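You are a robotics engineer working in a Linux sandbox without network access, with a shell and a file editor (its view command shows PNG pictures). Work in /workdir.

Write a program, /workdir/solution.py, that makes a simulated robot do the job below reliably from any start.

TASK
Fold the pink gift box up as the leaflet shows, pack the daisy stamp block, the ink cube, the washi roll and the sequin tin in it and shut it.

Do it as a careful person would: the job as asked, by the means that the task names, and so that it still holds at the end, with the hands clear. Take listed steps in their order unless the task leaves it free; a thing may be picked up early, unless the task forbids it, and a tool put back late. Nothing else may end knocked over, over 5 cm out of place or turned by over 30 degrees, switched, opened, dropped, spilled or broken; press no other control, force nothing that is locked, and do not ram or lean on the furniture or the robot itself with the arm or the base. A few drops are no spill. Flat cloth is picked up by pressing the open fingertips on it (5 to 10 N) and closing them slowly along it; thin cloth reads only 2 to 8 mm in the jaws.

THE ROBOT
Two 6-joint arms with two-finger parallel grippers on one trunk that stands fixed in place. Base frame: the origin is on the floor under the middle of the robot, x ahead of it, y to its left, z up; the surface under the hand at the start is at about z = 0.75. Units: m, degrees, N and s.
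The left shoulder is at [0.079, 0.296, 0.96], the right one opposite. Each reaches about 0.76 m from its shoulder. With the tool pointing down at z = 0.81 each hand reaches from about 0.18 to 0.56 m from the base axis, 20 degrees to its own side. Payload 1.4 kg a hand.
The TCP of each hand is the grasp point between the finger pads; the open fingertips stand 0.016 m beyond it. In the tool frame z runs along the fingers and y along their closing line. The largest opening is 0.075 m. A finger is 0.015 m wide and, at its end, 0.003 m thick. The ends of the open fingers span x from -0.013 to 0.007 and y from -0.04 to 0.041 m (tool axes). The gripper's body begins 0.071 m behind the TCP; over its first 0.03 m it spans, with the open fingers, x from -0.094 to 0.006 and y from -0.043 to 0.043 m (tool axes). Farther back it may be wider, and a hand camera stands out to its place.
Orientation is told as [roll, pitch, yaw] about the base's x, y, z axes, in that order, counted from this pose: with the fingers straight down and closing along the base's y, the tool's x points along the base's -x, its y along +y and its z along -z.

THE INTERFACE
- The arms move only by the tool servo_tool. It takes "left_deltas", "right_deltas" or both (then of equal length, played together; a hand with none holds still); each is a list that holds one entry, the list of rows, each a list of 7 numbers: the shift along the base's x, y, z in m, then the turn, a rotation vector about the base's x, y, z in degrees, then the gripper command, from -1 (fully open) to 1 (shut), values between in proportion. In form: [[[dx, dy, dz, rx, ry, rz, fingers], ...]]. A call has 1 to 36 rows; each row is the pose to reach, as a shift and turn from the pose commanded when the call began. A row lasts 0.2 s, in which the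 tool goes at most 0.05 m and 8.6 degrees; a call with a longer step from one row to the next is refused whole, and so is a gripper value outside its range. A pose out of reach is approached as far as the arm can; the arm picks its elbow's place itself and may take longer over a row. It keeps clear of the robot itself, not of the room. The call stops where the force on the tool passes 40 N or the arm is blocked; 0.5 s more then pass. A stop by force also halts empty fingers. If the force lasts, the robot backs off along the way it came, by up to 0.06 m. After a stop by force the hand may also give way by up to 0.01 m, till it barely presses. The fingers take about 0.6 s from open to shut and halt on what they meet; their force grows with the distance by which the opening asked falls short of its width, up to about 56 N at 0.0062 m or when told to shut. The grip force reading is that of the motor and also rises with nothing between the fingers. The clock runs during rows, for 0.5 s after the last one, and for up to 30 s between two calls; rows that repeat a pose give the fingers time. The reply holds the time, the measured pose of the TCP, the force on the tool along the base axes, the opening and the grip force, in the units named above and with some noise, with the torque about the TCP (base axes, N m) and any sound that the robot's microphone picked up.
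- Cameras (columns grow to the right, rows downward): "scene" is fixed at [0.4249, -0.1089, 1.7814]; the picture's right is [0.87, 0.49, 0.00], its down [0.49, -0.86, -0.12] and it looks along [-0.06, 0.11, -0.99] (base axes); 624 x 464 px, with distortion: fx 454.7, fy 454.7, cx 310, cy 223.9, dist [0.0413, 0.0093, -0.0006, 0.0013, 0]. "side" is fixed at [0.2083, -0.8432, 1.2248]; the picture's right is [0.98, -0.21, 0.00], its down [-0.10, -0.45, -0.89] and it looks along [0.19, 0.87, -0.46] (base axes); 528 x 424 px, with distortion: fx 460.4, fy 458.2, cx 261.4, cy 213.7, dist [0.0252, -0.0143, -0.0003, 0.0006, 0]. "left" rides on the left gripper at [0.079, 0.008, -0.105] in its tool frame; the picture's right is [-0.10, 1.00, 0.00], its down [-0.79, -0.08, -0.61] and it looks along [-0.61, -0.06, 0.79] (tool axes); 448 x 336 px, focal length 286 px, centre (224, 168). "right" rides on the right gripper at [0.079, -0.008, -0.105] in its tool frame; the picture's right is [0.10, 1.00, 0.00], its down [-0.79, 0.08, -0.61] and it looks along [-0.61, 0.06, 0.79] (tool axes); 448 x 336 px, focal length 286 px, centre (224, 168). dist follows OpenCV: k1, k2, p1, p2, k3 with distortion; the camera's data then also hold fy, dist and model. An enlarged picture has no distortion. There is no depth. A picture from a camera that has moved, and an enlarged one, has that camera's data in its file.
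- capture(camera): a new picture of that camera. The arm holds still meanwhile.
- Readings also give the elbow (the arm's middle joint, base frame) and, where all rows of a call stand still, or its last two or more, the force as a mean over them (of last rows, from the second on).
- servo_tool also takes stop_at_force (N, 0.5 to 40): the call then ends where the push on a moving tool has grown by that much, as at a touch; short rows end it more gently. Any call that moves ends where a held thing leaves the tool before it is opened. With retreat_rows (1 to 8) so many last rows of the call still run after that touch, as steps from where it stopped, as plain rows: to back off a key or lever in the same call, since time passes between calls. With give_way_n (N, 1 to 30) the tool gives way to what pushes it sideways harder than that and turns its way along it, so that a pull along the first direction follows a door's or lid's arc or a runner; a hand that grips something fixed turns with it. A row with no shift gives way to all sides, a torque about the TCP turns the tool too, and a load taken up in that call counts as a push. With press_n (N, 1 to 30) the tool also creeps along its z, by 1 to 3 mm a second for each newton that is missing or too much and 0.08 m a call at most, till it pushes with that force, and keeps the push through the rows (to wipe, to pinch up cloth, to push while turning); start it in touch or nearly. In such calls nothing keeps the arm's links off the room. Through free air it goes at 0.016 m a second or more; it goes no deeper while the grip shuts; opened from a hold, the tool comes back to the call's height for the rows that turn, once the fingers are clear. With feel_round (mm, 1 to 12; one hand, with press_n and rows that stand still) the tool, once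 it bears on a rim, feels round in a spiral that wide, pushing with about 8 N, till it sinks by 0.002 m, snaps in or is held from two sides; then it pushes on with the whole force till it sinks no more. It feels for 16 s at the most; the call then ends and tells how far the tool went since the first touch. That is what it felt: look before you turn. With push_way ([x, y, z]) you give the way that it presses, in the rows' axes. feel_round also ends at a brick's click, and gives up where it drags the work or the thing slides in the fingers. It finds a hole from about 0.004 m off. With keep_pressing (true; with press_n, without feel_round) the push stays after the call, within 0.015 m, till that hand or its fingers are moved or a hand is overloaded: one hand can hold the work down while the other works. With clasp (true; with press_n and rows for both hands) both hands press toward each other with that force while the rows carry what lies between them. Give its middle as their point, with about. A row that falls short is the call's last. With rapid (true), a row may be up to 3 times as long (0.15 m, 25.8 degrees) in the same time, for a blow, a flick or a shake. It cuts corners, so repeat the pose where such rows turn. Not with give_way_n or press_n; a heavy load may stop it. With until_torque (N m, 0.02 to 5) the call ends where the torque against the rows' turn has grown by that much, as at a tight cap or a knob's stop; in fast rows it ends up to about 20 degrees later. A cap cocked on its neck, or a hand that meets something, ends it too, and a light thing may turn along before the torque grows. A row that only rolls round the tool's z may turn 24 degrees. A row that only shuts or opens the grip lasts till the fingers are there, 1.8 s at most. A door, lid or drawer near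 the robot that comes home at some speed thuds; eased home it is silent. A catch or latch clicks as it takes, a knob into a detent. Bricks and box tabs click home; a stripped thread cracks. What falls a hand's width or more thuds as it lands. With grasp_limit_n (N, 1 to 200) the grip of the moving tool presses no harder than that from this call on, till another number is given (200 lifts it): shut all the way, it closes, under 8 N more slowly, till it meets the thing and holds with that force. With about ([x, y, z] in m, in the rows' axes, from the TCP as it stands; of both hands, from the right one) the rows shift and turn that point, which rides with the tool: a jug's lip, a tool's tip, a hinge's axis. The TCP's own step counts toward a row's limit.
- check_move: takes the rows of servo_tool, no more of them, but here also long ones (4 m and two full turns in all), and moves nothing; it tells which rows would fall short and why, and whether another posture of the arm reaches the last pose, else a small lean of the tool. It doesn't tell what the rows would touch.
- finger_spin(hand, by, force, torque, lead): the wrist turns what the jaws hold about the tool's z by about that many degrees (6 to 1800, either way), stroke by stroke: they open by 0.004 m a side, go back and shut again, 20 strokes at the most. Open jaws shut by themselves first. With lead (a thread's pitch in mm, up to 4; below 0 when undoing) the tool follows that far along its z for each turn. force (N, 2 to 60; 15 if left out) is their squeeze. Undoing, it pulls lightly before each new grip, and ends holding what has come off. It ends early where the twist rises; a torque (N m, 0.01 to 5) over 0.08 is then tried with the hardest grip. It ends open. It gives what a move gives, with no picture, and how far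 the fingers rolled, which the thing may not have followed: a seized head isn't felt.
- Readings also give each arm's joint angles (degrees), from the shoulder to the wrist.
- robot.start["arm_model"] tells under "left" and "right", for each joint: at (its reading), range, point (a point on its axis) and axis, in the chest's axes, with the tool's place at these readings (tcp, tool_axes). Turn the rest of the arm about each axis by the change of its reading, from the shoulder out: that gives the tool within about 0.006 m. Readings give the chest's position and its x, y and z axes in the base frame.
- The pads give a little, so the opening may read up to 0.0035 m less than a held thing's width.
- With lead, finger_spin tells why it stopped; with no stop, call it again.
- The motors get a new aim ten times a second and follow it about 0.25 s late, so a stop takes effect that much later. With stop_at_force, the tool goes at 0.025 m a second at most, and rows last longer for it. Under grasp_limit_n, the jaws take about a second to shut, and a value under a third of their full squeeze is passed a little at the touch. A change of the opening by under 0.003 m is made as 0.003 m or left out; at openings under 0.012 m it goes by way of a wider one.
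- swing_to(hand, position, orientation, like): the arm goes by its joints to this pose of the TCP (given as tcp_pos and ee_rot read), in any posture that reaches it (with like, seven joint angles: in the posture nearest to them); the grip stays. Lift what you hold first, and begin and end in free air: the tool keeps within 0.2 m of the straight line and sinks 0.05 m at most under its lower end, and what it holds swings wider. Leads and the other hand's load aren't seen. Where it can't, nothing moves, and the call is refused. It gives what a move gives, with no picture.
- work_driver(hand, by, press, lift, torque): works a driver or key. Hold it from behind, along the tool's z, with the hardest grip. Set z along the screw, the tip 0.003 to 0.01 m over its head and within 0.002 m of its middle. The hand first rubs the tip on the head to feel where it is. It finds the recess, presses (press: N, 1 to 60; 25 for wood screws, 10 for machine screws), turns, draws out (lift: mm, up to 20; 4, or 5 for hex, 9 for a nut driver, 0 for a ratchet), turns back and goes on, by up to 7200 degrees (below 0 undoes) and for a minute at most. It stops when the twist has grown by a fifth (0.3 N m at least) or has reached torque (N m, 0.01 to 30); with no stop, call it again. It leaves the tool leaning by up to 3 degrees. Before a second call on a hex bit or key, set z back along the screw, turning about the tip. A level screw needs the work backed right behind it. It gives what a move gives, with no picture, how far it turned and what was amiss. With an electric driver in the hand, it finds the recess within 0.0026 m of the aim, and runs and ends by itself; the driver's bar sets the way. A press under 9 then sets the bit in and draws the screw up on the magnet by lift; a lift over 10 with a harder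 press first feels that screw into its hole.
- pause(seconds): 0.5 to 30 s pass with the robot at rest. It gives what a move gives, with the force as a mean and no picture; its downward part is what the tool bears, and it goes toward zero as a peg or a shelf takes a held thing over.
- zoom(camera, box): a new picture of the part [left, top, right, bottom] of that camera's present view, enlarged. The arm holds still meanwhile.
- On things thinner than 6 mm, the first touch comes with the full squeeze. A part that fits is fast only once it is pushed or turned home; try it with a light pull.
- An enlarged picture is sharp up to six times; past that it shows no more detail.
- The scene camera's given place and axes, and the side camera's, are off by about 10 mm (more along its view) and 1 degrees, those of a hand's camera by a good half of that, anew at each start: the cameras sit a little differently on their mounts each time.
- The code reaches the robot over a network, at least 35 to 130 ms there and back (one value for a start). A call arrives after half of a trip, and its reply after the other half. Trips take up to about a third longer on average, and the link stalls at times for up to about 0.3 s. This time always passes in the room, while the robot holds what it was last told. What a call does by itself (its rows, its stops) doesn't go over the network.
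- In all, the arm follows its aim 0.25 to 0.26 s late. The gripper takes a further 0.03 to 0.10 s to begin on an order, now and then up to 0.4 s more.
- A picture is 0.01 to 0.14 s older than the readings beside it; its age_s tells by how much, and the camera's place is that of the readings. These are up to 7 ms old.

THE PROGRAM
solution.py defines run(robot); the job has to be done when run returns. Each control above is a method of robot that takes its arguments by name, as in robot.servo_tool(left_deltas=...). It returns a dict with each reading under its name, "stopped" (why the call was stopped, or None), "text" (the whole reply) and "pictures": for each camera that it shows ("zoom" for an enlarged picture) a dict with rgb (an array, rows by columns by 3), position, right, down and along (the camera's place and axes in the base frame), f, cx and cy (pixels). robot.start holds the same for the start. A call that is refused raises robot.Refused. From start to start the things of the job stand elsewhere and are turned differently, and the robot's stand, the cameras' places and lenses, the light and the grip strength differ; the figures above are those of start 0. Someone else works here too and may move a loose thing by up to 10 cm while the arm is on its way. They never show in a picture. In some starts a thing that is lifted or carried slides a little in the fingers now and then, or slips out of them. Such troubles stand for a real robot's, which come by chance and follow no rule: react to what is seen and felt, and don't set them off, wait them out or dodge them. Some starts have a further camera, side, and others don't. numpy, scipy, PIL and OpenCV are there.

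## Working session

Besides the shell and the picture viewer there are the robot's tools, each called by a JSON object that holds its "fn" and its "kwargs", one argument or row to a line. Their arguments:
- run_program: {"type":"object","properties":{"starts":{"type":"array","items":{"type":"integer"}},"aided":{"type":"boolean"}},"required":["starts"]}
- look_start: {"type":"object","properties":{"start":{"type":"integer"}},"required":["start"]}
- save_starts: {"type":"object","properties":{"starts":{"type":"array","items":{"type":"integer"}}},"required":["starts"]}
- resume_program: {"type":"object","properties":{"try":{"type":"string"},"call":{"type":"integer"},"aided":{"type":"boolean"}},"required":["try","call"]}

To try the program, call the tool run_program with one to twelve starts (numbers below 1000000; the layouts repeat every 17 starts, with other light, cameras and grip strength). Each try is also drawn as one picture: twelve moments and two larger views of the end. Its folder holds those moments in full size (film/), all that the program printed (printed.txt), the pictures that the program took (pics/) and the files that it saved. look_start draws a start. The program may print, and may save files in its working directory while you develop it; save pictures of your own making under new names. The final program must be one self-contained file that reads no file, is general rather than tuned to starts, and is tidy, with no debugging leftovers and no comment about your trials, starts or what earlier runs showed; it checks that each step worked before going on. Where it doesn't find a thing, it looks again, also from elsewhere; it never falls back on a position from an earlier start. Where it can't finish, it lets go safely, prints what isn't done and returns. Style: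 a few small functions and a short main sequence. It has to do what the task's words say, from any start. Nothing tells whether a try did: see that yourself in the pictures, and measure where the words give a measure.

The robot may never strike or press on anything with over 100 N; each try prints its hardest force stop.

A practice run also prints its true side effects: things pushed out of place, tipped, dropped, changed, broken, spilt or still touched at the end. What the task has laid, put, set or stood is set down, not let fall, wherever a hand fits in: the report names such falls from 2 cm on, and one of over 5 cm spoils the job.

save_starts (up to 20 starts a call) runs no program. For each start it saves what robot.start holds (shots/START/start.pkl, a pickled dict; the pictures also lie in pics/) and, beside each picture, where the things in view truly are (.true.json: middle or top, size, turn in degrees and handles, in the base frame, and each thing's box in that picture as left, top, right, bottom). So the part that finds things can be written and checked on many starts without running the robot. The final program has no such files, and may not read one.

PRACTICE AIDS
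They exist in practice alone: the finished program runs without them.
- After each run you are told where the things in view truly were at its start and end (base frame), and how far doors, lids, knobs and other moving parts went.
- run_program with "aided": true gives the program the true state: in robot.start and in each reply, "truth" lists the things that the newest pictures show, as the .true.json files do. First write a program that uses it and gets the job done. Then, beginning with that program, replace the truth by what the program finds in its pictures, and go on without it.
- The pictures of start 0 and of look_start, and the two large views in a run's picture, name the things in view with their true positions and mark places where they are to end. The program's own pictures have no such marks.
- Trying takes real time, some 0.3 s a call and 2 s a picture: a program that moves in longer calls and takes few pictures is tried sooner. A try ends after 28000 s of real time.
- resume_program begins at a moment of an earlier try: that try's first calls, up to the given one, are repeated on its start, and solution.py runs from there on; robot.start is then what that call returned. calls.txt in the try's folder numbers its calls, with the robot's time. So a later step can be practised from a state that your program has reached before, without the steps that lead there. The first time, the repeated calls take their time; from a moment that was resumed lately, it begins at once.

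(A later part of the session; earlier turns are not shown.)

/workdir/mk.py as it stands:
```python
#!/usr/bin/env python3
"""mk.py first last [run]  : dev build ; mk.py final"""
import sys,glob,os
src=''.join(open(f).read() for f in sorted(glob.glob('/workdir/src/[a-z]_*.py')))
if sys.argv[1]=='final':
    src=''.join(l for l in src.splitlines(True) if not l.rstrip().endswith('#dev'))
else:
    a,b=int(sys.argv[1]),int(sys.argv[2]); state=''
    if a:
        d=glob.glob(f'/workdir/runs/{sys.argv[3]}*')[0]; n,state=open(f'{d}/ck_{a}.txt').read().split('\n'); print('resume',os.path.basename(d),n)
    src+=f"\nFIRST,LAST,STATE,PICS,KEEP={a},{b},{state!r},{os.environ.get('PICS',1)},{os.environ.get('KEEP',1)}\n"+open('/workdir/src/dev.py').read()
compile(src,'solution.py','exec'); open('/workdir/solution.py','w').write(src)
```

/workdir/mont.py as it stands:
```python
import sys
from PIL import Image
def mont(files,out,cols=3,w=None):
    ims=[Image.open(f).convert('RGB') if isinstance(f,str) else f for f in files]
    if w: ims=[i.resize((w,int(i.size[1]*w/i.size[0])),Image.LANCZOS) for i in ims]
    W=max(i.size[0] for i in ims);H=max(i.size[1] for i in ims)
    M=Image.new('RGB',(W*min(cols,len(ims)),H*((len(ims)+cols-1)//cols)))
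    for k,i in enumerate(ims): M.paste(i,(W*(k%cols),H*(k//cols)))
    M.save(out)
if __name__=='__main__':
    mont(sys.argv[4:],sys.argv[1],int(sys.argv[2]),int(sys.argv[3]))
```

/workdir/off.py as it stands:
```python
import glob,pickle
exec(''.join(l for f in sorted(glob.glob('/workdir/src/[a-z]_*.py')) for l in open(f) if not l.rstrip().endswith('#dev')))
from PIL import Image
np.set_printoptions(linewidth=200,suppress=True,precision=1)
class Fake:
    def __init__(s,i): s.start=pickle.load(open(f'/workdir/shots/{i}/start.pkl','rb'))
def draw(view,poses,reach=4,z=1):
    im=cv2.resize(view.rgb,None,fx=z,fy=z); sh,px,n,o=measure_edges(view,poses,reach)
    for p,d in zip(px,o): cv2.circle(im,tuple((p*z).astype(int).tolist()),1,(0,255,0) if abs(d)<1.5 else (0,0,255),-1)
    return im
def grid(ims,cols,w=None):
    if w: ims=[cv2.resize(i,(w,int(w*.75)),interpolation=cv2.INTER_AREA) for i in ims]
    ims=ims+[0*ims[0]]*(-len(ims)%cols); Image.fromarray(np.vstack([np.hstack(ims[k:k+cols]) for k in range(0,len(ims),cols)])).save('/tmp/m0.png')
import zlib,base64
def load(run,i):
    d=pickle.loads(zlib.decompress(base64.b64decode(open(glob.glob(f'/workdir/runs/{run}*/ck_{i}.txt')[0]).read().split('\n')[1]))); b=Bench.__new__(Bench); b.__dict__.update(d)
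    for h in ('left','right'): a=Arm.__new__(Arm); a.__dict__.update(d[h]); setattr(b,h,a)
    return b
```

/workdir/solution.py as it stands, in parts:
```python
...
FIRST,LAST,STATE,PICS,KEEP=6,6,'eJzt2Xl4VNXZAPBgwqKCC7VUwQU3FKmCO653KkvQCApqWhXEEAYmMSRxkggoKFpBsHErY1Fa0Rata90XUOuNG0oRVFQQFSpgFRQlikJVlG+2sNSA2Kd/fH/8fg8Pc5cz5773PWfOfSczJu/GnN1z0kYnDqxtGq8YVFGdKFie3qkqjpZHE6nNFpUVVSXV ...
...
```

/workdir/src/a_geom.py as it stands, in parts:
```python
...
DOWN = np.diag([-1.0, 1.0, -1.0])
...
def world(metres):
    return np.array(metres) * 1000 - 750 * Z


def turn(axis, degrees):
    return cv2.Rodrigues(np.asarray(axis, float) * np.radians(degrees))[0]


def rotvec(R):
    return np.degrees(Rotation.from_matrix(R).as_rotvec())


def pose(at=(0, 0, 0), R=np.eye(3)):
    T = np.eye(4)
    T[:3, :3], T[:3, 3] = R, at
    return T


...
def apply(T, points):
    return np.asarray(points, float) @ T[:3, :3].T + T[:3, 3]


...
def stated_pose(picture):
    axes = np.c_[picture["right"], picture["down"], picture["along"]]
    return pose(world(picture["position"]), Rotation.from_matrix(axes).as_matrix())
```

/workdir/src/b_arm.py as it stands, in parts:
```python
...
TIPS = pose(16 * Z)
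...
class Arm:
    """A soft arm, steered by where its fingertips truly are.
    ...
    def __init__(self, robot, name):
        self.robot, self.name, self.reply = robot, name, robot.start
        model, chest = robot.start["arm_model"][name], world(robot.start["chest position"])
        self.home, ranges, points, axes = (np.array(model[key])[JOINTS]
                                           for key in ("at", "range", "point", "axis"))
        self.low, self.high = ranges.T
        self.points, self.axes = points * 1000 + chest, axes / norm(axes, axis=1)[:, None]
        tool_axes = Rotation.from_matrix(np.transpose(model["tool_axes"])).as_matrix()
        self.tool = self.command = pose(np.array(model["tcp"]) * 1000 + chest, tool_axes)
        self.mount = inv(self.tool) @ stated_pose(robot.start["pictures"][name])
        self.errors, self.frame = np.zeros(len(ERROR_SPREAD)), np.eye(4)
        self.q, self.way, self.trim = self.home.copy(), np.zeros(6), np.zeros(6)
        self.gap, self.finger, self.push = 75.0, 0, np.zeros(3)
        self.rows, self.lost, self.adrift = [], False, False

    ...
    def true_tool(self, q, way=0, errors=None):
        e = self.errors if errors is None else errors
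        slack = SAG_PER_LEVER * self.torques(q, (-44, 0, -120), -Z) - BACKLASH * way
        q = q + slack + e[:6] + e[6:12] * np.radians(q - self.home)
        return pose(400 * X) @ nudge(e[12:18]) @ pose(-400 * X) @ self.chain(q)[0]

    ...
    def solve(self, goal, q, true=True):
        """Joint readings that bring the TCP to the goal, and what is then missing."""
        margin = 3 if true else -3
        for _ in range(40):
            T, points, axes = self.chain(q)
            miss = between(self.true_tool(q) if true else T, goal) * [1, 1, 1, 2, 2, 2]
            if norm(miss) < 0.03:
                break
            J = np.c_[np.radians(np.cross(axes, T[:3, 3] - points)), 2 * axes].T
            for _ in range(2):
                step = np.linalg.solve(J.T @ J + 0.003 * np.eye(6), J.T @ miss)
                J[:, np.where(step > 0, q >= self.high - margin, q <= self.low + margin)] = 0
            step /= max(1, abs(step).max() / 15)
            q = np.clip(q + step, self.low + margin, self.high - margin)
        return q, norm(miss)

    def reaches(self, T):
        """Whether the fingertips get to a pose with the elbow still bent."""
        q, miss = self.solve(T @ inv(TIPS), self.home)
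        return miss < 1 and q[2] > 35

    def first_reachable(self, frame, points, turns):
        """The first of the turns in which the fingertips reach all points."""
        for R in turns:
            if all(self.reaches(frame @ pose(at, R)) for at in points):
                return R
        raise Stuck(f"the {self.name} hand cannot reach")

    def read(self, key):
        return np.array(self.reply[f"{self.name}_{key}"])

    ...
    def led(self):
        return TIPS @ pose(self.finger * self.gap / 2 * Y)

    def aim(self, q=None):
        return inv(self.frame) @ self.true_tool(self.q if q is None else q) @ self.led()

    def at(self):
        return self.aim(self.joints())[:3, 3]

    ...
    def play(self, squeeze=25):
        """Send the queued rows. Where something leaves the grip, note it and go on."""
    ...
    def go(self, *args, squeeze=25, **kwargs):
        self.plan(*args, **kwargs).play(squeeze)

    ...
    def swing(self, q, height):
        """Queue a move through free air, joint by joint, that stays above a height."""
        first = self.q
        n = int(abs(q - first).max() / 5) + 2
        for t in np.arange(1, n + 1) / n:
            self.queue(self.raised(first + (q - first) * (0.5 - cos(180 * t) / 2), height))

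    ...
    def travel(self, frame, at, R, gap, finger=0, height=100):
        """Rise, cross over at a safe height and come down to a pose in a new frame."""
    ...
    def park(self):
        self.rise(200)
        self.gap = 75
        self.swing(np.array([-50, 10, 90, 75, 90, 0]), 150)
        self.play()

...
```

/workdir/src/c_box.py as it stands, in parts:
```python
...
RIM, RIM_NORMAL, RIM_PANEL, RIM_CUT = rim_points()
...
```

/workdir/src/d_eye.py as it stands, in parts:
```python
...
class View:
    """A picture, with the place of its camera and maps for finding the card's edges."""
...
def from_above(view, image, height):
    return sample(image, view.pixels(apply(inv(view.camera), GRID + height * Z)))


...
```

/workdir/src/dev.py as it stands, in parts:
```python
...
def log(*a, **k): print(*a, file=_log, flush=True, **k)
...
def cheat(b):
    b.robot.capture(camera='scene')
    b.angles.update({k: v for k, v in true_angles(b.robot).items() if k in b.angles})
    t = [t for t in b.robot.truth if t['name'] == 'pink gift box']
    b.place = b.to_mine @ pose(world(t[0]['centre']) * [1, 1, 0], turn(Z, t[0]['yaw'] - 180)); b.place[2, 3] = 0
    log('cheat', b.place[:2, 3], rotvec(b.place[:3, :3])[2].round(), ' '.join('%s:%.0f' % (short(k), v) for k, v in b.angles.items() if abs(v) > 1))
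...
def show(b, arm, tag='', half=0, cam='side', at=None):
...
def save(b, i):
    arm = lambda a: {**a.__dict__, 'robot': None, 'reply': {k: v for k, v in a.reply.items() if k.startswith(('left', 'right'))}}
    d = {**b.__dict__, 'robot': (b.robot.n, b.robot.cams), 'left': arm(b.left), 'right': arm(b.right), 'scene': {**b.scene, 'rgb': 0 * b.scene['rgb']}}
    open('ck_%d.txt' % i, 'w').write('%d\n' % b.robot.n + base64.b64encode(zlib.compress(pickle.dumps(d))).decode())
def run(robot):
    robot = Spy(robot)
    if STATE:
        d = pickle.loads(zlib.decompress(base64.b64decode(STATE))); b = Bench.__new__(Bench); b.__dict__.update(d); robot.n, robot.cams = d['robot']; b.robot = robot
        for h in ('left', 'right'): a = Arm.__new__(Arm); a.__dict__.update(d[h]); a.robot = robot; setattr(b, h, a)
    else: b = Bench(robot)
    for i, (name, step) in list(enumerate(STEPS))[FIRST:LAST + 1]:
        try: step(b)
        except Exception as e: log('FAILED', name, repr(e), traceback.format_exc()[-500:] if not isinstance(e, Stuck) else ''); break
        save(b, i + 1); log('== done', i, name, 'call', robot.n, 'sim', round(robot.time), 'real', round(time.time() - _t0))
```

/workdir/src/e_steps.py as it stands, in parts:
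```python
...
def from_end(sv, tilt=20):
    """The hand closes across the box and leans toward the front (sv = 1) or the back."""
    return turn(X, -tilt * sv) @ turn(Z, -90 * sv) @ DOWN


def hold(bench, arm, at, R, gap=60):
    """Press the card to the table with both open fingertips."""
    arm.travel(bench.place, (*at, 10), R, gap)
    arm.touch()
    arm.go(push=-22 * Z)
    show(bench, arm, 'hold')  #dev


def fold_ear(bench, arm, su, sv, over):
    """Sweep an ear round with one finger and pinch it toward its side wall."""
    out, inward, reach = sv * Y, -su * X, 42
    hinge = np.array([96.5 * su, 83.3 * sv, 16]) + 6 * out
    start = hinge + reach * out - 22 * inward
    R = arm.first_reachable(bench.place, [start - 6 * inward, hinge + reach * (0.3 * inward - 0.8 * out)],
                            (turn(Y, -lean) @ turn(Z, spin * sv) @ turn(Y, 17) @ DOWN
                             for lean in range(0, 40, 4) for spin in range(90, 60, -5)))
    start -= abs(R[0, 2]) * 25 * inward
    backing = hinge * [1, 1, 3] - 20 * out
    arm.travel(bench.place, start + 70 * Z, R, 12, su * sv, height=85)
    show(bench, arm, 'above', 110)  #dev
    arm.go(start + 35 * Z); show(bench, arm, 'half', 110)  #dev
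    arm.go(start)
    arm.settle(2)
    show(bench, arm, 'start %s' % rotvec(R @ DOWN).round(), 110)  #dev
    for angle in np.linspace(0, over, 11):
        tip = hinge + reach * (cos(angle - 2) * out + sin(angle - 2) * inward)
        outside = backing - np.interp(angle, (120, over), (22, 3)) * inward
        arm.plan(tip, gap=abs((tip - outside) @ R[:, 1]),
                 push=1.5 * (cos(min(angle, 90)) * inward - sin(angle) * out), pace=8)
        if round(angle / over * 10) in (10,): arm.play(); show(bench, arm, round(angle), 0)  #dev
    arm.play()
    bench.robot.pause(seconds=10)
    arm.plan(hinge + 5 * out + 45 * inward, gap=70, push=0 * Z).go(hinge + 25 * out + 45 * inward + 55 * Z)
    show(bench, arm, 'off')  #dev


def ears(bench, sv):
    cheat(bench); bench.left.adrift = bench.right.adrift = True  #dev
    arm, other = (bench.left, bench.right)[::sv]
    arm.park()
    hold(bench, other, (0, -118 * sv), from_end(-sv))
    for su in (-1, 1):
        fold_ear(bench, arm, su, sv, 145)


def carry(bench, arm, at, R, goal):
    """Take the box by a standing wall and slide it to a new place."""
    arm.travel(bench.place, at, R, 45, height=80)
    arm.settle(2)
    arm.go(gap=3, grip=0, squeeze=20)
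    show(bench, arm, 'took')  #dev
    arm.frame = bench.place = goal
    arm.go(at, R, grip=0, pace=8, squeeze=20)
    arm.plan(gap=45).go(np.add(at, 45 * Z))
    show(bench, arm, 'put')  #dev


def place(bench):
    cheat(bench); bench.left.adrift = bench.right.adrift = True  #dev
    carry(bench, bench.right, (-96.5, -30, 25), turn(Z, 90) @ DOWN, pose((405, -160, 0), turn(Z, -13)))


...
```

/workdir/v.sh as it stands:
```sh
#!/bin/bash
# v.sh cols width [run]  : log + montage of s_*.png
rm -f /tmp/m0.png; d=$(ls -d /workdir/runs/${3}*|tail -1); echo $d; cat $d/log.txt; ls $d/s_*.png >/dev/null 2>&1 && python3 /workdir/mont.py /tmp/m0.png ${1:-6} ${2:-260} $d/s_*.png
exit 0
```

{"fn": "resume_program", "kwargs": {
  "try": "035_start9",
  "call": 233,
  "aided": true
}}

```text
start 9: the program ran to its end; ended at 521 s after 24 calls; force stops 0; side effects: kit box inner is still touched; kit box back is still touched; picture: runs/038_start9/film.png
truly, at the start (base frame, m): pink gift box middle [0.398, -0.153, 0.751], turned -177.0 degrees; daisy stamp block middle [0.499, 0.195, 0.768], turned -88.0 degrees; pink gift box inside top [0.398, -0.155, 0.753], turned -177.0 degrees; ink cube middle [0.497, 0.115, 0.768], turned -98.0 degrees; washi roll middle [0.409, 0.198, 0.768], turned 88.0 degrees; sequin tin middle [0.407, 0.118, 0.767], turned -82.0 degrees; order board middle [0.453, 0.156, 0.754], turned -92.0 degrees; pink gift box right front ear middle [0.272, -0.047, 0.751], turned to -0.0 degrees (shut 90.0, open 0.0); pink gift box right side middle [0.278, -0.16, 0.751], turned to 0.0 degrees (shut 90.0, open 0.0); pink gift box front wall middle [0.392, -0.043, 0.751], turned to -0.0 degrees (shut 90.0, open 0.0); pink gift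 box wall top middle [0.391, -0.015, 0.751], turned to -0.0 degrees (shut 90.0, open 0.0); pink gift box inner wall middle [0.389, 0.012, 0.751], turned to 0.0 degrees (shut 90.0, open 0.0); pink gift box right back ear middle [0.284, -0.27, 0.751], turned to 0.0 degrees (shut 90.0, open 0.0); pink gift box back wall middle [0.404, -0.264, 0.751], turned to -0.0 degrees (shut 90.0, open 0.0); pink gift box left front ear middle [0.513, -0.035, 0.751], turned to -0.0 degrees (shut 90.0, open 0.0); pink gift box left side middle [0.519, -0.147, 0.751], turned to 0.0 degrees (shut 90.0, open 0.0)
truly, at the end (base frame, m): pink gift box middle [0.416, -0.169, 0.752], turned 168.0 degrees; daisy stamp block middle [0.499, 0.195, 0.768], turned -88.0 degrees; pink gift box inside top [0.416, -0.171, 0.753], turned 168.0 degrees; ink cube middle [0.497, 0.115, 0.768], turned -98.0 degrees; washi roll middle [0.409, 0.198, 0.768], turned 88.0 degrees; sequin tin middle [0.407, 0.118, 0.767], turned -82.0 degrees; pink gift box back wall middle [0.392, -0.277, 0.751], turned to 0.1 degrees (shut 90.0, open 0.0); pink gift box left front ear middle [0.538, -0.081, 0.776], turned to -0.4 degrees (shut 90.0, open 0.0); pink gift box inner wall middle [0.451, -0.01, 0.763], turned to 30.0 degrees (shut 90.0, open 0.0); pink gift box wall top middle [0.446, -0.034, 0.752], turned to -1.8 degrees (shut 90.0, open 0.0); pink gift box left back ear middle [0.47, -0.268, 0.779], turned to 86.2 degrees (shut 90.0, open 0.0); pink gift box front wall middle [0.44, -0.061, 0.752], turned to -0.2 degrees (shut 90.0, open 0.0); pink gift box right back ear middle [0.326, -0.235, 0.78], turned to 88.4 degrees (shut 90.0, open 0.0); pink gift box lid middle [0.37, -0.38, 0.752], turned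 to 0.1 degrees (shut 90.0, open 0.0); pink gift box left lid wing middle [0.477, -0.407, 0.752], turned to 0.1 degrees (shut 90.0, open 0.0); pink gift box right lid wing middle [0.261, -0.36, 0.752], turned to 0.0 degrees (shut 90.0, open 0.0)
truly, parts that move: pink gift box right front ear turns from 90 (shut) to 0 (open) degrees: -0 at the start, -1.2 to 142.7 on the way, 84.7 at the end; pink gift box right side turns from 90 (shut) to 0 (open) degrees: 0 at the start, 0 to 84 on the way, 79.7 at the end; pink gift box front wall turns from 90 (shut) to 0 (open) degrees: -0 at the start, -0.2 to -0 on the way, -0.2 at the end; pink gift box wall top turns from 90 (shut) to 0 (open) degrees: -0 at the start, -1.8 to 0.3 on the way, -1.8 at the end; pink gift box inner wall turns from 90 (shut) to 0 (open) degrees: 0 at the start, 0 to 40.9 on the way, 30 at the end; pink gift box right back ear turns from 90 (shut) to 0 (open) degrees: 0 at the start, 0 to 88.4 on the way, 88.4 at the end; pink gift box back wall turns from 90 (shut) to 0 (open) degrees: -0 at the start, -0.1 to 0.1 on the way, 0.1 at the end; pink gift box left front ear turns from 90 (shut) to 0 (open) degrees: -0 at the start, -0.4 to -0 on the way, -0.4 at the end
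```

```bash
cd /workdir && ./v.sh 3 420
```

```text
/workdir/runs/038_start9
cheat [ 404.2 -166.5] -12.0 inner:41 fs:81 fbe:86 ns:79 nfe:-1 nbe:-1
hold r [  -2 -123    3] e [-2 -2 -3] F [-1  0 25] Ty0.0 o60/0 box [0 0 0 0 0] fbe:86 fs:81 nbe:88 ns:80
above l [-120  132   85] e [ 0  1 -1] F [ 0 -1  0] Ty0.0 o12/0 box [0 0 0 0 0] inner:41 nfe:-1
half l [-124  133   50] e [-3  2 -1] F [0 0 2] Ty0.0 o12/0 box [0 0 0 0 0] 
start [-11.  14.  74.] l [-120  131   16] e [0 0 0] F [ 0  0 -1] Ty-0.0 o12/0 box [0 0 0 0 0] 
145 l [-75  62  13] e [-4  6 -3] F [-2  3  1] Ty-0.0 o30/0 box [0 0 0 0 0] nfe:142 ns:84
off l [-52 114  69] e [-1  0 -2] F [ 0 -1 -1] Ty-0.0 o70/0 box [0 0 0 0 0] nfe:85 ns:80
TEXT ['stopped in row 21 (left hand): the arm was blocked (hand on something outside); the commanded pose is now the measured one']
FAILED front ears Stuck('the left arm was held up') 
```

View /tmp/m0.png

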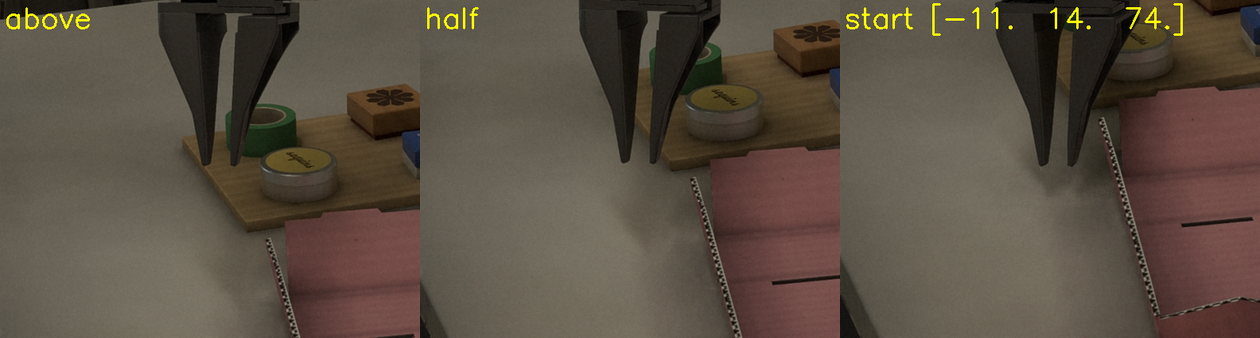

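```bash
cd /workdir && cat > /tmp/t.py <<'E'
exec(open('off.py').read())
b=load('035',6); a=b.left
b.place=pose((404.2,-166.5,0),turn(Z,-12))
def getR(su,sv):
    out, inward, reach = sv * Y, -su * X, 42
    hinge = np.array([96.5 * su, 83.3 * sv, 16]) + 6 * out
    start = hinge + reach * out - 22 * inward
    R = a.first_reachable(b.place, [start - 6 * inward, hinge + reach * (0.3 * inward - 0.8 * out)],(turn(Y, -lean) @ turn(Z, spin * sv) @ turn(Y, 17) @ DOWN for lean in range(0, 40, 4) for spin in range(90, 60, -5)))
    return R,start-abs(R[0, 2]) * 25 * inward
R,_=getR(-1,1)
a.frame=b.place;a.gap=70;a.finger=-1;a.adrift=False;a.trim*=0
a.q=a.solve(b.place@pose((-51,114,71),R)@inv(a.led()),a.home)[0]
print(a.q,a.low,a.high)
R,st=getR(1,1)
oq=Arm.queue
def q(s,qq,grip=None):
    oq(s,qq,grip); print(qq, apply(inv(b.place),(s.true_tool(qq)@TIPS)[:3,3]), s.rows[-1][0][:3,3], s.way)
Arm.queue=q; Arm.play=lambda s,*a,**k:None
a.travel(b.place,st+70*Z,R,12,1,height=85)
E
python3 - < /tmp/t.py; tail -3 runs/038*/calls.txt; cat runs/038*/printed.txt | tail
```

```text
[ 37.8  36.   94.5  41.1  74.1 103.3] [-148.  -88.    2.  -88.    2. -118.] [173. 118. 175.  88. 178. 118.]
[ 37.8  35.3  93.8  42.4  74.1 103.3] [-84.7 123.   78. ] [356.5 -46.1 113.2] [ 0.9 -1.  -1.   1.  -1.  -0.1]
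[ 37.8  34.7  93.1  43.8  74.1 103.3] [-84.8 123.1  85. ] [356.4 -45.7 120.2] [ 0.8 -1.  -1.   1.  -1.  -0.2]
[ 37.7  35.1  92.4  43.9  74.2 103.3] [-81.8 122.5  85.2] [359.4 -41.1 101.3] [-0.3  1.  -1.   1.  -0.3 -0.1]
[ 37.5  36.3  90.2  44.4  74.3 103.3] [-72.9 120.9  85.9] [371.7 -40.7 100.2] [-1.   1.  -1.   1.   1.   0.3]
[ 37.   38.2  86.6  45.2  74.6 103.4] [-58.8 118.6  86.8] [385.5 -45.7 101.3] [-1.  1. -1.  1.  1.  1.]
[ 36.5  40.8  81.9  46.2  74.9 103.5] [-40.3 116.1  87.9] [403.  -51.5 102.5] [-1.  1. -1.  1.  1.  1.]
[ 35.8  44.   76.2  47.4  75.4 103.5] [-18.6 113.8  89. ] [423.6 -57.6 103.7] [-1.  1. -1.  1.  1.  1.]
[ 35.   47.5  69.7  48.8  75.8 103.6] [  4.8 112.4  89.9] [446.  -63.2 104.7] [-1.  1. -1.  1.  1.  1.]
[ 34.2  51.3  62.8  50.3  76.4 103.8] [ 28.6 112.1  90.4] [469.  -67.7 105.4] [-1.  1. -1.  1.  1.  1.]
[ 33.3  55.2  55.7  51.8  76.9 103.9] [ 51.5 113.1  90.5] [491.2 -70.8 105.8] [-1.  1. -1.  1.  1.  1.]
[ 32.5  59.   48.8  53.3  77.4 104. ] [ 72.3 115.2  90.4] [511.7 -72.3 105.9] [-1.  1. -1.  1.  1.  1.]
[ 31.7  62.5  42.3  54.7  77.9 104.1] [ 90.3 118.3  89.9] [529.5 -72.3 105.6] [-1.  1. -1.  1.  1.  1.]
[ 31.   65.7  36.6  55.9  78.3 104.2] [105.  121.8  89.3] [544.2 -71.3 105.2] [-1.  1. -1.  1.  1.  1.]
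[ 30.4  68.3  31.9  57.   78.6 104.2] [116.2 125.3  88.7] [555.6 -69.8 104.8] [-1.  1. -1.  1.  1.  1.]
[ 30.   70.2  28.3  57.7  78.9 104.3] [124.1 128.2  88.1] [563.6 -68.3 104.3] [-1.  1. -1.  1.  1.  1.]
[ 29.7  71.4  26.1  58.2  79.1 104.3] [128.7 130.1  87.8] [568.4 -67.1 104.1] [-1.  1. -1.  1.  1.  1.]
[ 29.6  71.8  25.4  58.3  79.1 104.3] [130.2 130.8  87.7] [569.9 -66.7 104. ] [-1.  1. -1.  1.  1.  1.]
[ 29.6  71.8  25.4  58.3  79.1 104.3] [130.2 130.8  87.7] [569.9 -66.7 104. ] [-1.  1. -1.  1.  1.  1.]
[ 29.6  71.8  25.4  58.3  79.1 104.3] [130.2 130.8  87.7] [569.9 -66.7 104. ] [-1.  1. -1.  1.  1.  1.]
[ 29.6  71.8  25.4  58.3  79.1 104.3] [130.2 130.8  87.7] [569.9 -66.7 104. ] [-1.  1. -1.  1.  1.  1.]
255 512.6 s pause
256 515.0 s servo_tool
257 520.8 s servo_tool
```

```bash
cd /workdir && ls runs/038*/film && python3 -c "
from PIL import Image
import glob
im=Image.open(glob.glob('runs/038*/film.png')[0]); print(im.size); w,h=im.size; im.crop((0,int(h*.58),w,h)).save('/tmp/m0.png')"
```

```text
00_457s.png
01_457s.png
02_459s.png
03_459s.png
04_459s.png
05_484s.png
06_484s.png
07_513s.png
08_513s.png
09_513s.png
10_521s.png
11_521s.png
(1280, 1000)
```

View /tmp/m0.png

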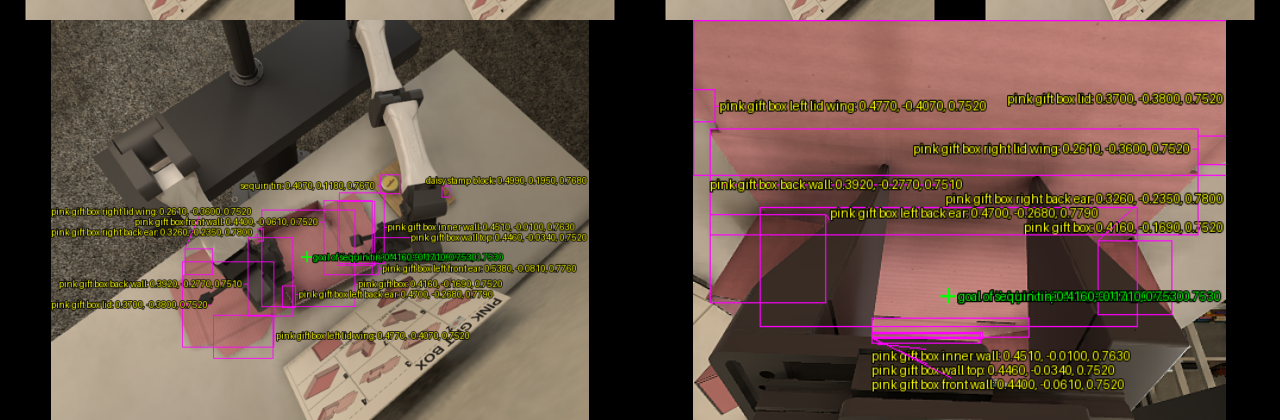

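```bash
cd /workdir && python3 - <<'E'
s=open('mk.py').read()
s=s.replace("compile(src,","if os.environ.get('EXP'): src+=open('/workdir/exp.py').read()+'\\nSTEPS[FIRST:]=[(\"exp\",exp)]\\n'\ncompile(src,")
open('mk.py','w').write(s)
E
cat > exp.py <<'E'
def exp(b):
    cheat(b); a=b.left; a.adrift=b.right.adrift=True
    b.right.park(); a.park()
    a.frame=b.place
    for q in ([35,40,69.7,48.8,75.8,103.6],[32.5,52,48.8,53.3,77.4,104],[31,59,36.6,55.9,78.3,104],[30.4,61,31.9,57,78.6,104],[30,63,28.3,57.7,78.9,104],[29.6,65,25.4,58.3,79,104],[29.6,67,20,58.3,79,104],[29.6,69,15,58.3,79,104]):
        a.swing(np.array(q,float),0); a.play()
        log(q, a.read('joint angles'), a.at(), a.aim()[:3,3], a.read('ft_force'))
E
EXP=1 ./mk.py 6 6 035
```

```text
resume 035_start9 233
```

{"fn": "resume_program", "kwargs": {
  "try": "035_start9",
  "call": 233,
  "aided": true
}}

```text
start 9: the program ran to its end; ended at 491 s after 14 calls; force stops 0; side effects: none; picture: runs/039_start9/film.png
truly, at the start (base frame, m): pink gift box middle [0.398, -0.153, 0.751], turned -177.0 degrees; daisy stamp block middle [0.499, 0.195, 0.768], turned -88.0 degrees; pink gift box inside top [0.398, -0.155, 0.753], turned -177.0 degrees; ink cube middle [0.497, 0.115, 0.768], turned -98.0 degrees; washi roll middle [0.409, 0.198, 0.768], turned 88.0 degrees; sequin tin middle [0.407, 0.118, 0.767], turned -82.0 degrees; order board middle [0.453, 0.156, 0.754], turned -92.0 degrees; pink gift box right front ear middle [0.272, -0.047, 0.751], turned to -0.0 degrees (shut 90.0, open 0.0); pink gift box right side middle [0.278, -0.16, 0.751], turned to 0.0 degrees (shut 90.0, open 0.0); pink gift box front wall middle [0.392, -0.043, 0.751], turned to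 -0.0 degrees (shut 90.0, open 0.0); pink gift box wall top middle [0.391, -0.015, 0.751], turned to -0.0 degrees (shut 90.0, open 0.0); pink gift box inner wall middle [0.389, 0.012, 0.751], turned to 0.0 degrees (shut 90.0, open 0.0); pink gift box right back ear middle [0.284, -0.27, 0.751], turned to 0.0 degrees (shut 90.0, open 0.0); pink gift box back wall middle [0.404, -0.264, 0.751], turned to -0.0 degrees (shut 90.0, open 0.0); pink gift box left front ear middle [0.513, -0.035, 0.751], turned to -0.0 degrees (shut 90.0, open 0.0); pink gift box left side middle [0.519, -0.147, 0.751], turned to 0.0 degrees (shut 90.0, open 0.0)
truly, at the end (base frame, m): pink gift box middle [0.416, -0.169, 0.752], turned 168.0 degrees; daisy stamp block middle [0.499, 0.195, 0.768], turned -88.0 degrees; pink gift box inside top [0.416, -0.171, 0.753], turned 168.0 degrees; ink cube middle [0.497, 0.115, 0.768], turned -98.0 degrees; washi roll middle [0.409, 0.198, 0.768], turned 88.0 degrees; sequin tin middle [0.407, 0.118, 0.767], turned -82.0 degrees; pink gift box left front ear middle [0.538, -0.081, 0.775], turned to -0.4 degrees (shut 90.0, open 0.0); pink gift box inner wall middle [0.45, -0.013, 0.767], turned to 40.9 degrees (shut 90.0, open 0.0); pink gift box wall top middle [0.446, -0.034, 0.752], turned to 0.3 degrees (shut 90.0, open 0.0); pink gift box front wall middle [0.44, -0.061, 0.752], turned to 0.0 degrees (shut 90.0, open 0.0); pink gift box left side middle [0.514, -0.19, 0.775], turned to 81.0 degrees (shut 90.0, open 0.0); gift box leaflet middle [0.691, -0.169, 0.883], turned -92.0 degrees; pink gift box right front ear middle [0.341, -0.037, 0.775], turned to -1.2 degrees (shut 90.0, open 0.0); pink gift box left back ear middle [0.47,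 -0.268, 0.779], turned to 86.2 degrees (shut 90.0, open 0.0); order board middle [0.453, 0.156, 0.754], turned -92.0 degrees; pink gift box right side middle [0.318, -0.147, 0.775], turned to 79.6 degrees (shut 90.0, open 0.0)
truly, parts that move: pink gift box right front ear turns from 90 (shut) to 0 (open) degrees: -0 at the start, -1.2 to -0 on the way, -1.2 at the end; pink gift box right side turns from 90 (shut) to 0 (open) degrees: 0 at the start, 0 to 79.6 on the way, 79.6 at the end; pink gift box front wall turns from 90 (shut) to 0 (open) degrees: -0 at the start, -0 to -0 on the way, 0 at the end; pink gift box wall top turns from 90 (shut) to 0 (open) degrees: -0 at the start, -0 to 0.3 on the way, 0.3 at the end; pink gift box inner wall turns from 90 (shut) to 0 (open) degrees: 0 at the start, 0 to 40.9 on the way, 40.9 at the end; pink gift box right back ear turns from 90 (shut) to 0 (open) degrees: 0 at the start, 0 to 88.4 on the way, 88.4 at the end; pink gift box back wall turns from 90 (shut) to 0 (open) degrees: -0 at the start, -0.1 to -0 on the way, -0.1 at the end; pink gift box left front ear turns from 90 (shut) to 0 (open) degrees: -0 at the start, -0.4 to -0 on the way, -0.4 at the end
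```

```bash
cd /workdir && ./v.sh 3 420
```

```text
/workdir/runs/039_start9
cheat [ 404.2 -166.5] -12.0 inner:41 fs:81 fbe:86 ns:79 nfe:-1 nbe:-1
[35, 40, 69.7, 48.8, 75.8, 103.6] [ 35.1  39.6   0.   70.6  48.3  75.9 103.9] [ 11.4 107.6 153.4] [ 13.3 107.9 154.4] [-1.8  1.1 -0.3]
[32.5, 52, 48.8, 53.3, 77.4, 104] [ 32.5  52.    0.   49.3  53.2  77.4 104.4] [ 79.  112.4 154.8] [ 80.  111.6 157.1] [-3.3  2.3 -1.1]
[31, 59, 36.6, 55.9, 78.3, 104] [ 30.9  59.5   0.   37.2  56.2  78.5 104.5] [110.  121.  146.5] [112.6 118.8 156.1] [-3.9  1.8 -0.4]
[30.4, 61, 31.9, 57, 78.6, 104] [ 30.4  61.2   0.   33.1  56.9  78.7 104.4] [120.8 123.7 152.6] [123.9 122.5 162.3] [-4.2  2.5 -1.3]
[30, 63, 28.3, 57.7, 78.9, 104] [ 30.2  61.9   0.   31.3  57.1  78.9 104.5] [126.4 125.1 156.8] [132.  125.1 162.3] [-1.2  0.8 -0.5]
[29.6, 65, 25.4, 58.3, 79, 104] [ 29.6  65.4   0.   26.8  58.3  79.  104.5] [134.4 129.7 145.7] [138.  128.  158.3] [-1.7  0.4 -0.4]
TEXT ['stopped in row 3 (left hand): the arm was blocked; the commanded pose is now the measured one']
FAILED exp Stuck('the left arm was held up') 
```

```bash
cd /workdir && python3 - <<'E'
s=open('src/b_arm.py').read()
s=s.replace("""        self.low, self.high = ranges.T
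""","""        self.low, self.high = ranges.T
        self.low[2] = 30  # a straighter elbow does not follow its commands
""")
s=s.replace('''        """Whether the fingertips get to a pose with the elbow still bent."""
        q, miss = self.solve(T @ inv(TIPS), self.home)
        return miss < 1 and q[2] > 35
''','''        return self.solve(T @ inv(TIPS), self.home)[1] < 1
''')
open('src/b_arm.py','w').write(s)
s=open('src/dev.py').read()
s=s.replace("a.robot = robot; setattr(b, h, a)","a.robot = robot; a.low[2] = 30; setattr(b, h, a)")
open('src/dev.py','w').write(s)
s=open('src/e_steps.py').read()
s=s.replace("""    arm.travel(bench.place, start + 70 * Z, R, 12, su * sv, height=85)
    show(bench, arm, 'above', 110)  #dev
    arm.go(start + 35 * Z); show(bench, arm, 'half', 110)  #dev
    arm.go(start)
""","""    arm.travel(bench.place, start, R, 12, su * sv, height=85)
""")
s=s.replace("rotvec(R @ DOWN).round(), 110)","rotvec(R @ DOWN).round())")
s=s.replace("[start - 6 * inward, hinge","[start - 12 * inward + 60 * Z, hinge")
i=s.index("def ears(bench, sv):"); j=s.index("def carry(")
s=s[:i]+'''def ears(bench, sv):
    cheat(bench); bench.left.adrift = bench.right.adrift = True  #dev
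    bench.right.park()
    hold(bench, bench.left, (-55, 100), turn(Y, -28) @ DOWN)
    for su, sv in ((-1, -1), (1, -1)) if sv < 0 else ((1, 1),):
        fold_ear(bench, bench.right, su, sv, 145)
    if sv > 0:
        bench.left.park()
        hold(bench, bench.right, (0, -118), from_end(-1))
        fold_ear(bench, bench.left, -1, 1, 145)
        bench.left.park()


'''+s[j:]
open('src/e_steps.py','w').write(s)
E
./mk.py 6 7 035
```

```text
resume 035_start9 233
```

{"fn": "resume_program", "kwargs": {
  "try": "035_start9",
  "call": 233,
  "aided": true
}}

```text
start 9: the program ran to its end; ended at 481 s after 12 calls; force stops 0; side effects: kit box is still touched; kit box front is still touched; kit box roll is still touched; picture: runs/040_start9/film.png
truly, at the start (base frame, m): pink gift box middle [0.398, -0.153, 0.751], turned -177.0 degrees; daisy stamp block middle [0.499, 0.195, 0.768], turned -88.0 degrees; pink gift box inside top [0.398, -0.155, 0.753], turned -177.0 degrees; ink cube middle [0.497, 0.115, 0.768], turned -98.0 degrees; washi roll middle [0.409, 0.198, 0.768], turned 88.0 degrees; sequin tin middle [0.407, 0.118, 0.767], turned -82.0 degrees; order board middle [0.453, 0.156, 0.754], turned -92.0 degrees; pink gift box right front ear middle [0.272, -0.047, 0.751], turned to -0.0 degrees (shut 90.0, open 0.0); pink gift box right side middle [0.278, -0.16, 0.751], turned to 0.0 degrees (shut 90.0, open 0.0); pink gift box front wall middle [0.392, -0.043, 0.751], turned to -0.0 degrees (shut 90.0, open 0.0); pink gift box wall top middle [0.391, -0.015, 0.751], turned to -0.0 degrees (shut 90.0, open 0.0); pink gift box inner wall middle [0.389, 0.012, 0.751], turned to 0.0 degrees (shut 90.0, open 0.0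); pink gift box right back ear middle [0.284, -0.27, 0.751], turned to 0.0 degrees (shut 90.0, open 0.0); pink gift box back wall middle [0.404, -0.264, 0.751], turned to -0.0 degrees (shut 90.0, open 0.0); pink gift box left front ear middle [0.513, -0.035, 0.751], turned to -0.0 degrees (shut 90.0, open 0.0); pink gift box left side middle [0.519, -0.147, 0.751], turned to 0.0 degrees (shut 90.0, open 0.0)
truly, at the end (base frame, m): pink gift box middle [0.416, -0.169, 0.752], turned 168.0 degrees; daisy stamp block middle [0.499, 0.195, 0.768], turned -88.0 degrees; pink gift box inside top [0.416, -0.17, 0.753], turned 168.0 degrees; ink cube middle [0.497, 0.115, 0.768], turned -98.0 degrees; washi roll middle [0.409, 0.198, 0.768], turned 88.0 degrees; sequin tin middle [0.407, 0.118, 0.767], turned -82.0 degrees; pink gift box right front ear middle [0.341, -0.037, 0.775], turned to -1.2 degrees (shut 90.0, open 0.0); pink gift box front wall middle [0.44, -0.06, 0.751], turned to -0.0 degrees (shut 90.0, open 0.0); pink gift box wall top middle [0.445, -0.034, 0.751], turned to 0.3 degrees (shut 90.0, open 0.0); pink gift box inner wall middle [0.45, -0.013, 0.767], turned to 40.9 degrees (shut 90.0, open 0.0); pink gift box right side middle [0.317, -0.147, 0.775], turned to 79.6 degrees (shut 90.0, open 0.0); pink gift box left front ear middle [0.538, -0.08, 0.775], turned to -0.4 degrees (shut 90.0, open 0.0); pink gift box right back ear middle [0.325, -0.235, 0.78], turned to 88.4 degrees (shut 90.0, open 0.0); pink gift box left side middle [0.514, -0.19, 0.775], turned to 81.0 degrees (shut 90.0, open 0.0); pink gift box back wall middle [0.392, -0.277, 0.752], turned to -0.0 degrees (shut 90.0, open 0.0); order board middle [0.453, 0.156, 0.754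], turned -92.0 degrees
truly, parts that move: pink gift box right front ear turns from 90 (shut) to 0 (open) degrees: -0 at the start, -1.2 to -0 on the way, -1.2 at the end; pink gift box right side turns from 90 (shut) to 0 (open) degrees: 0 at the start, 0 to 79.6 on the way, 79.6 at the end; pink gift box front wall turns from 90 (shut) to 0 (open) degrees: -0 at the start, -0 to -0 on the way, -0 at the end; pink gift box wall top turns from 90 (shut) to 0 (open) degrees: -0 at the start, -0 to 0.3 on the way, 0.3 at the end; pink gift box inner wall turns from 90 (shut) to 0 (open) degrees: 0 at the start, 0 to 40.9 on the way, 40.9 at the end; pink gift box right back ear turns from 90 (shut) to 0 (open) degrees: 0 at the start, 0 to 88.4 on the way, 88.4 at the end; pink gift box back wall turns from 90 (shut) to 0 (open) degrees: -0 at the start, -0.1 to -0 on the way, -0 at the end; pink gift box left front ear turns from 90 (shut) to 0 (open) degrees: -0 at the start, -0.4 to -0 on the way, -0.4 at the end
```

```bash
cd /workdir && ./v.sh 4 390
```

```text
/workdir/runs/040_start9
cheat [ 404.2 -166.5] -12.0 inner:41 fs:81 fbe:86 ns:79 nfe:-1 nbe:-1
hold l [-66 102  -4] e [-8  1 -8] F [ 1 -1 23] Ty-0.0 o61/0 box [0 0 1 0 0] fs:81 inner:41 nbe:88 nfe:-1 ns:80
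FAILED front ears Stuck('the right hand cannot reach') 
```

```bash
cd /workdir && cat >> off.py <<'E'
def dry(b):
    """make the bench run without a robot: ideal tracking"""
    class R:
        def pause(s,**k): pass
    b.robot=R()
    def play(s,*a,**k):
        s.trace=getattr(s,'trace',[])+[r[0] for r in s.rows]; s.rows=[]
    Arm.play=play; Arm.joints=lambda s:s.q.copy(); Arm.opening=lambda s:s.gap
    def touch(s):
        p=s.aim()[:3,3]; p[2]=3; s.go(p)
    Arm.touch=touch
    for a in (b.left,b.right): a.adrift=False; a.low[2]=30; a.robot=b.robot
    return b
E
cat > /tmp/t.py <<'E'
exec(open('off.py').read())
b=dry(load('035',6))
for yc in (-166,-250):
  b.place=pose((404.2,yc,0),turn(Z,-12))
  for a in (b.right,b.left):
    for spin in (90,70):
      print(yc,a.name,spin)
      for lean in (0,12,24,36):
        R=turn(Y,-lean)@turn(Z,spin)@turn(Y,17)@DOWN
        print('  ',lean,*[ (lambda r:(r[0].round(),round(r[1],1)))(a.solve(b.place@pose(p,R)@inv(TIPS),a.home)) for p in ((130,131,76),(84,55,16))])
E
python3 - < /tmp/t.py | sed 's/array//g'
```

```text
-166 right 90
   0 (([ 33.,  67.,  33.,  85., 102., -56.]), np.float64(88.6)) (([ 29.,  75.,  33.,  85., 102., -48.]), np.float64(28.5))
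   12 (([ 35.,  68.,  33.,  85., 110., -49.]), np.float64(86.8)) (([ 31.,  70.,  46.,  68., 109., -41.]), np.float64(0.0))
   24 (([ 38.,  69.,  33.,  85., 120., -40.]), np.float64(87.9)) (([ 34.,  61.,  66.,  49., 118., -38.]), np.float64(0.0))
   36 (([ 38.,  73.,  33.,  60., 127., -37.]), np.float64(7.0)) (([ 37.,  57.,  79.,  33., 127., -36.]), np.float64(0.0))
-166 right 70
   0 (([ 30.,  66.,  33.,  85.,  98., -36.]), np.float64(102.3)) (([ 27.,  74.,  33.,  85.,  98., -31.]), np.float64(39.7))
   12 (([ 33.,  66.,  33.,  85., 106., -30.]), np.float64(98.4)) (([ 29.,  75.,  33.,  76., 105., -24.]), np.float64(4.7))
   24 (([ 36.,  68.,  33.,  85., 116., -21.]), np.float64(97.1)) (([ 31.,  65.,  54.,  59., 113., -21.]), np.float64(0.0))
   36 (([ 36.,  71.,  33.,  60., 121., -20.]), np.float64(14.6)) (([ 34.,  58.,  72.,  41., 121., -18.]), np.float64(0.0))
-166 left 90
   0 (([ 29.,  70.,  33.,  56.,  75., 114.]), np.float64(22.8)) (([ 37.,  76.,  33.,  52.,  75., 115.]), np.float64(16.1))
   12 (([ 29.,  69.,  33.,  54.,  78., 110.]), np.float64(3.0)) (([ 38.,  70.,  46.,  41.,  80., 115.]), np.float64(6.8))
   24 (([ 31.,  55.,  63.,  28.,  82., 109.]), np.float64(0.0)) (([ 40.,  58.,  72.,  15.,  86., 115.]), np.float64(5.7))
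   36 (([ 32.,  48.,  83.,   4.,  86., 108.]), np.float64(0.0)) (([ 42.,  54.,  88.,  -7.,  93., 115.]), np.float64(2.3))
-166 left 70
   0 (([ 27.,  66.,  33.,  85.,  73., 106.]), np.float64(126.3)) (([ 37.,  76.,  33.,  51.,  74., 103.]), np.float64(28.1))
   12 (([29., 69., 33., 52., 78., 93.]), np.float64(20.2)) (([38., 76., 33., 49., 79., 99.]), np.float64(9.4))
   24 (([30., 69., 33., 50., 81., 89.]), np.float64(0.2)) (([40., 66., 53., 32., 85., 97.]), np.float64(0.0))
   36 (([31., 54., 67., 20., 85., 88.]), np.float64(0.0)) (([41., 57., 75.,  8., 91., 96.]), np.float64(0.0))
-250 right 90
   0 (([ 25.,  68.,  33.,  85., 103., -58.]), np.float64(56.3)) (([ 20.,  69.,  47.,  74., 104., -53.]), np.float64(0.0))
   12 (([ 27.,  68.,  33.,  85., 110., -52.]), np.float64(55.5)) (([ 23.,  58.,  70.,  53., 110., -50.]), np.float64(0.0))
   24 (([ 29.,  70.,  34.,  69., 118., -44.]), np.float64(0.0)) (([ 25.,  51.,  86.,  34., 117., -48.]), np.float64(0.0))
   36 (([ 31.,  59.,  61.,  45., 126., -43.]), np.float64(0.0)) (([ 27.,  48.,  98.,  16., 125., -47.]), np.float64(0.0))
-250 right 70
   0 (([ 23.,  67.,  33.,  85., 100., -40.]), np.float64(70.8)) (([ 18.,  76.,  33.,  85., 100., -37.]), np.float64(14.8))
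   12 (([ 25.,  67.,  33.,  85., 106., -35.]), np.float64(66.7)) (([ 20.,  65.,  55.,  64., 106., -33.]), np.float64(0.0))
   24 (([ 26.,  69.,  33.,  69., 113., -28.]), np.float64(10.3)) (([ 22.,  55.,  76.,  44., 113., -30.]), np.float64(0.0))
   36 (([ 28.,  64.,  47.,  57., 121., -25.]), np.float64(0.0)) (([ 25.,  49.,  91.,  26., 120., -29.]), np.float64(0.0))
-250 left 90
   0 (([ 35.,  72.,  33.,  43.,  77., 115.]), np.float64(45.5)) (([ 43.,  78.,  33.,  38.,  79., 115.]), np.float64(48.3))
   12 (([ 37.,  71.,  33.,  41.,  81., 115.]), np.float64(24.6)) (([ 45.,  78.,  33.,  36.,  84., 115.]), np.float64(29.9))
   24 (([ 38.,  71.,  33.,  40.,  86., 115.]), np.float64(3.9)) (([ 46.,  81.,  33.,  38.,  88., 115.]), np.float64(58.4))
   36 (([ 39.,  60.,  60.,  14.,  91., 114.]), np.float64(0.0)) (([ 48.,  67.,  60.,   7.,  96., 115.]), np.float64(11.9))
-250 left 70
   0 (([ 33.,  65.,  33.,  85.,  73., 115.]), np.float64(172.6)) (([ 43.,  78.,  33.,  37.,  76., 114.]), np.float64(51.0))
   12 (([ 36.,  71.,  33.,  40.,  80., 102.]), np.float64(39.0)) (([ 45.,  78.,  33.,  35.,  82., 109.]), np.float64(33.6))
   24 (([37., 71., 33., 38., 85., 98.]), np.float64(20.0)) (([ 46.,  77.,  33.,  33.,  88., 105.]), np.float64(15.8))
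   36 (([39., 71., 33., 36., 89., 94.]), np.float64(0.7)) (([ 48.,  75.,  39.,  27.,  94., 102.]), np.float64(0.0))
```

```bash
cd /workdir && python3 - <<'E'
s=open('src/b_arm.py').read()
old=s[s.index("            for _ in range(2):\n                step = np.linalg"):s.index("            step /= max(1, abs(step)")]
new='''            for joint in (2, 5, 3, 0):
                step = np.linalg.solve(J.T @ J + 0.003 * np.eye(6), J.T @ miss)
                if q[joint] == (high if step[joint] > 0 else low)[joint]:
                    J[:, joint] = 0
'''
s=s.replace(old,new).replace("margin = 3 if true else -3","low, high = (self.low + 3, self.high - 3) if true else (self.low - 30, self.high + 30)").replace("np.clip(q + step, self.low + margin, self.high - margin)","np.clip(q + step, low, high)")
open('src/b_arm.py','w').write(s)
E
cat > /tmp/t.py <<'E'
exec(open('off.py').read())
import json
G=pose((405,-230,0),turn(Z,-12))
for i in range(17):
    T={}
    for f in glob.glob(f'shots/{i}/pics/*.true.json')+glob.glob(f'shots/{i}/*.true.json'):
        d=json.load(open(f)); d=d if isinstance(d,list) else d.get('things',d)
        for t in d: T[t['name']]=t
    bd=T['order board']; c=world(bd['centre']); s=np.array(bd['size'])*500
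    P=apply(inv(G)@pose(c,turn(Z,bd['yaw'])),[[a*s[0],b*s[1],0] for a in(-1,1) for b in (-1,1)])
    P=P[P[:,1].argsort()][:2,:2].round()
    l=T.get('gift box leaflet')
    print(i,c[:2].round(),bd['yaw'],P.tolist(),l and (world(l['centre'])[:2].round().tolist(),l['yaw'],l['size']))
E
python3 - < /tmp/t.py
```

```text
0 [449. 248.] -109.0 [[24.0, 391.0], [-155.0, 413.0]] None
1 [489. 240.] -148.0 [[-7.0, 360.0], [101.0, 465.0]] NoneTraceback (most recent call last):
  File "<stdin>", line 9, in <module>
KeyError: 'order board'
```

```bash
cd /workdir && sed -i "s/bd=T\['order board'\];/bd=T.get('order board') or dict(centre=np.mean([T[k]['centre'] for k in ('ink cube','washi roll','sequin tin','daisy stamp block') if k in T],0),size=[.165,.165],yaw=33);/" /tmp/t.py && python3 - < /tmp/t.py && cat > /tmp/t2.py <<'E'
exec(open('off.py').read())
ims=[]
G=pose((405,-230,0),turn(Z,-12))
for i in range(17):
    p=Fake(i).start['pictures']['scene']; v=View(p,stated_pose(p))
    im=from_above(v,p['rgb'],0).copy()
    for q in apply(G,RIM[RIM_CUT]): im[int(q[0]/4),int((q[1]+800)/4)]=(0,255,0)
    im=im[::-1,::-1][:,35:-15].copy(); cv2.putText(im,str(i),(3,18),0,.6,(255,255,0),2); ims.append(im)
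grid(ims,5)
E
python3 - < /tmp/t2.py
```

```text
0 [449. 248.] -109.0 [[24.0, 391.0], [-155.0, 413.0]] None
1 [489. 240.] -148.0 [[-7.0, 360.0], [101.0, 465.0]] None
2 [444. 262.] 33 [[-65.0, 372.0], [-181.0, 489.0]] None
3 [484.  94.] -49.0 [[16.0, 216.0], [-104.0, 307.0]] None
4 [412. 119.] 16.0 [[-90.0, 228.0], [43.0, 299.0]] None
5 [568. 172.] 33 [[75.0, 311.0], [-41.0, 427.0]] None
6 [409. 234.] 61.0 [[-28.0, 357.0], [-201.0, 409.0]] None
7 [409. 212.] -84.0 [[-150.0, 334.0], [21.0, 390.0]] None
8 [382. 104.] -131.0 [[-50.0, 213.0], [-207.0, 300.0]] None
9 [453. 156.] -92.0 [[-109.0, 298.0], [68.0, 329.0]] None
10 [380. 231.] 105.0 [[-166.0, 338.0], [-6.0, 420.0]] None
11 [507.  65.] 33 [[38.0, 193.0], [-78.0, 310.0]] None
12 [480. 137.] 33 [[-3.0, 258.0], [-120.0, 375.0]] None
13 [377. 290.] -30.0 [[-92.0, 394.0], [-235.0, 440.0]] None
14 [574. 145.] 33 [[88.0, 285.0], [-29.0, 402.0]] None
15 [366. 149.] -109.0 [[-37.0, 277.0], [-215.0, 299.0]] None
16 [478. 122.] 147.0 [[36.0, 249.0], [-104.0, 302.0]] None
```

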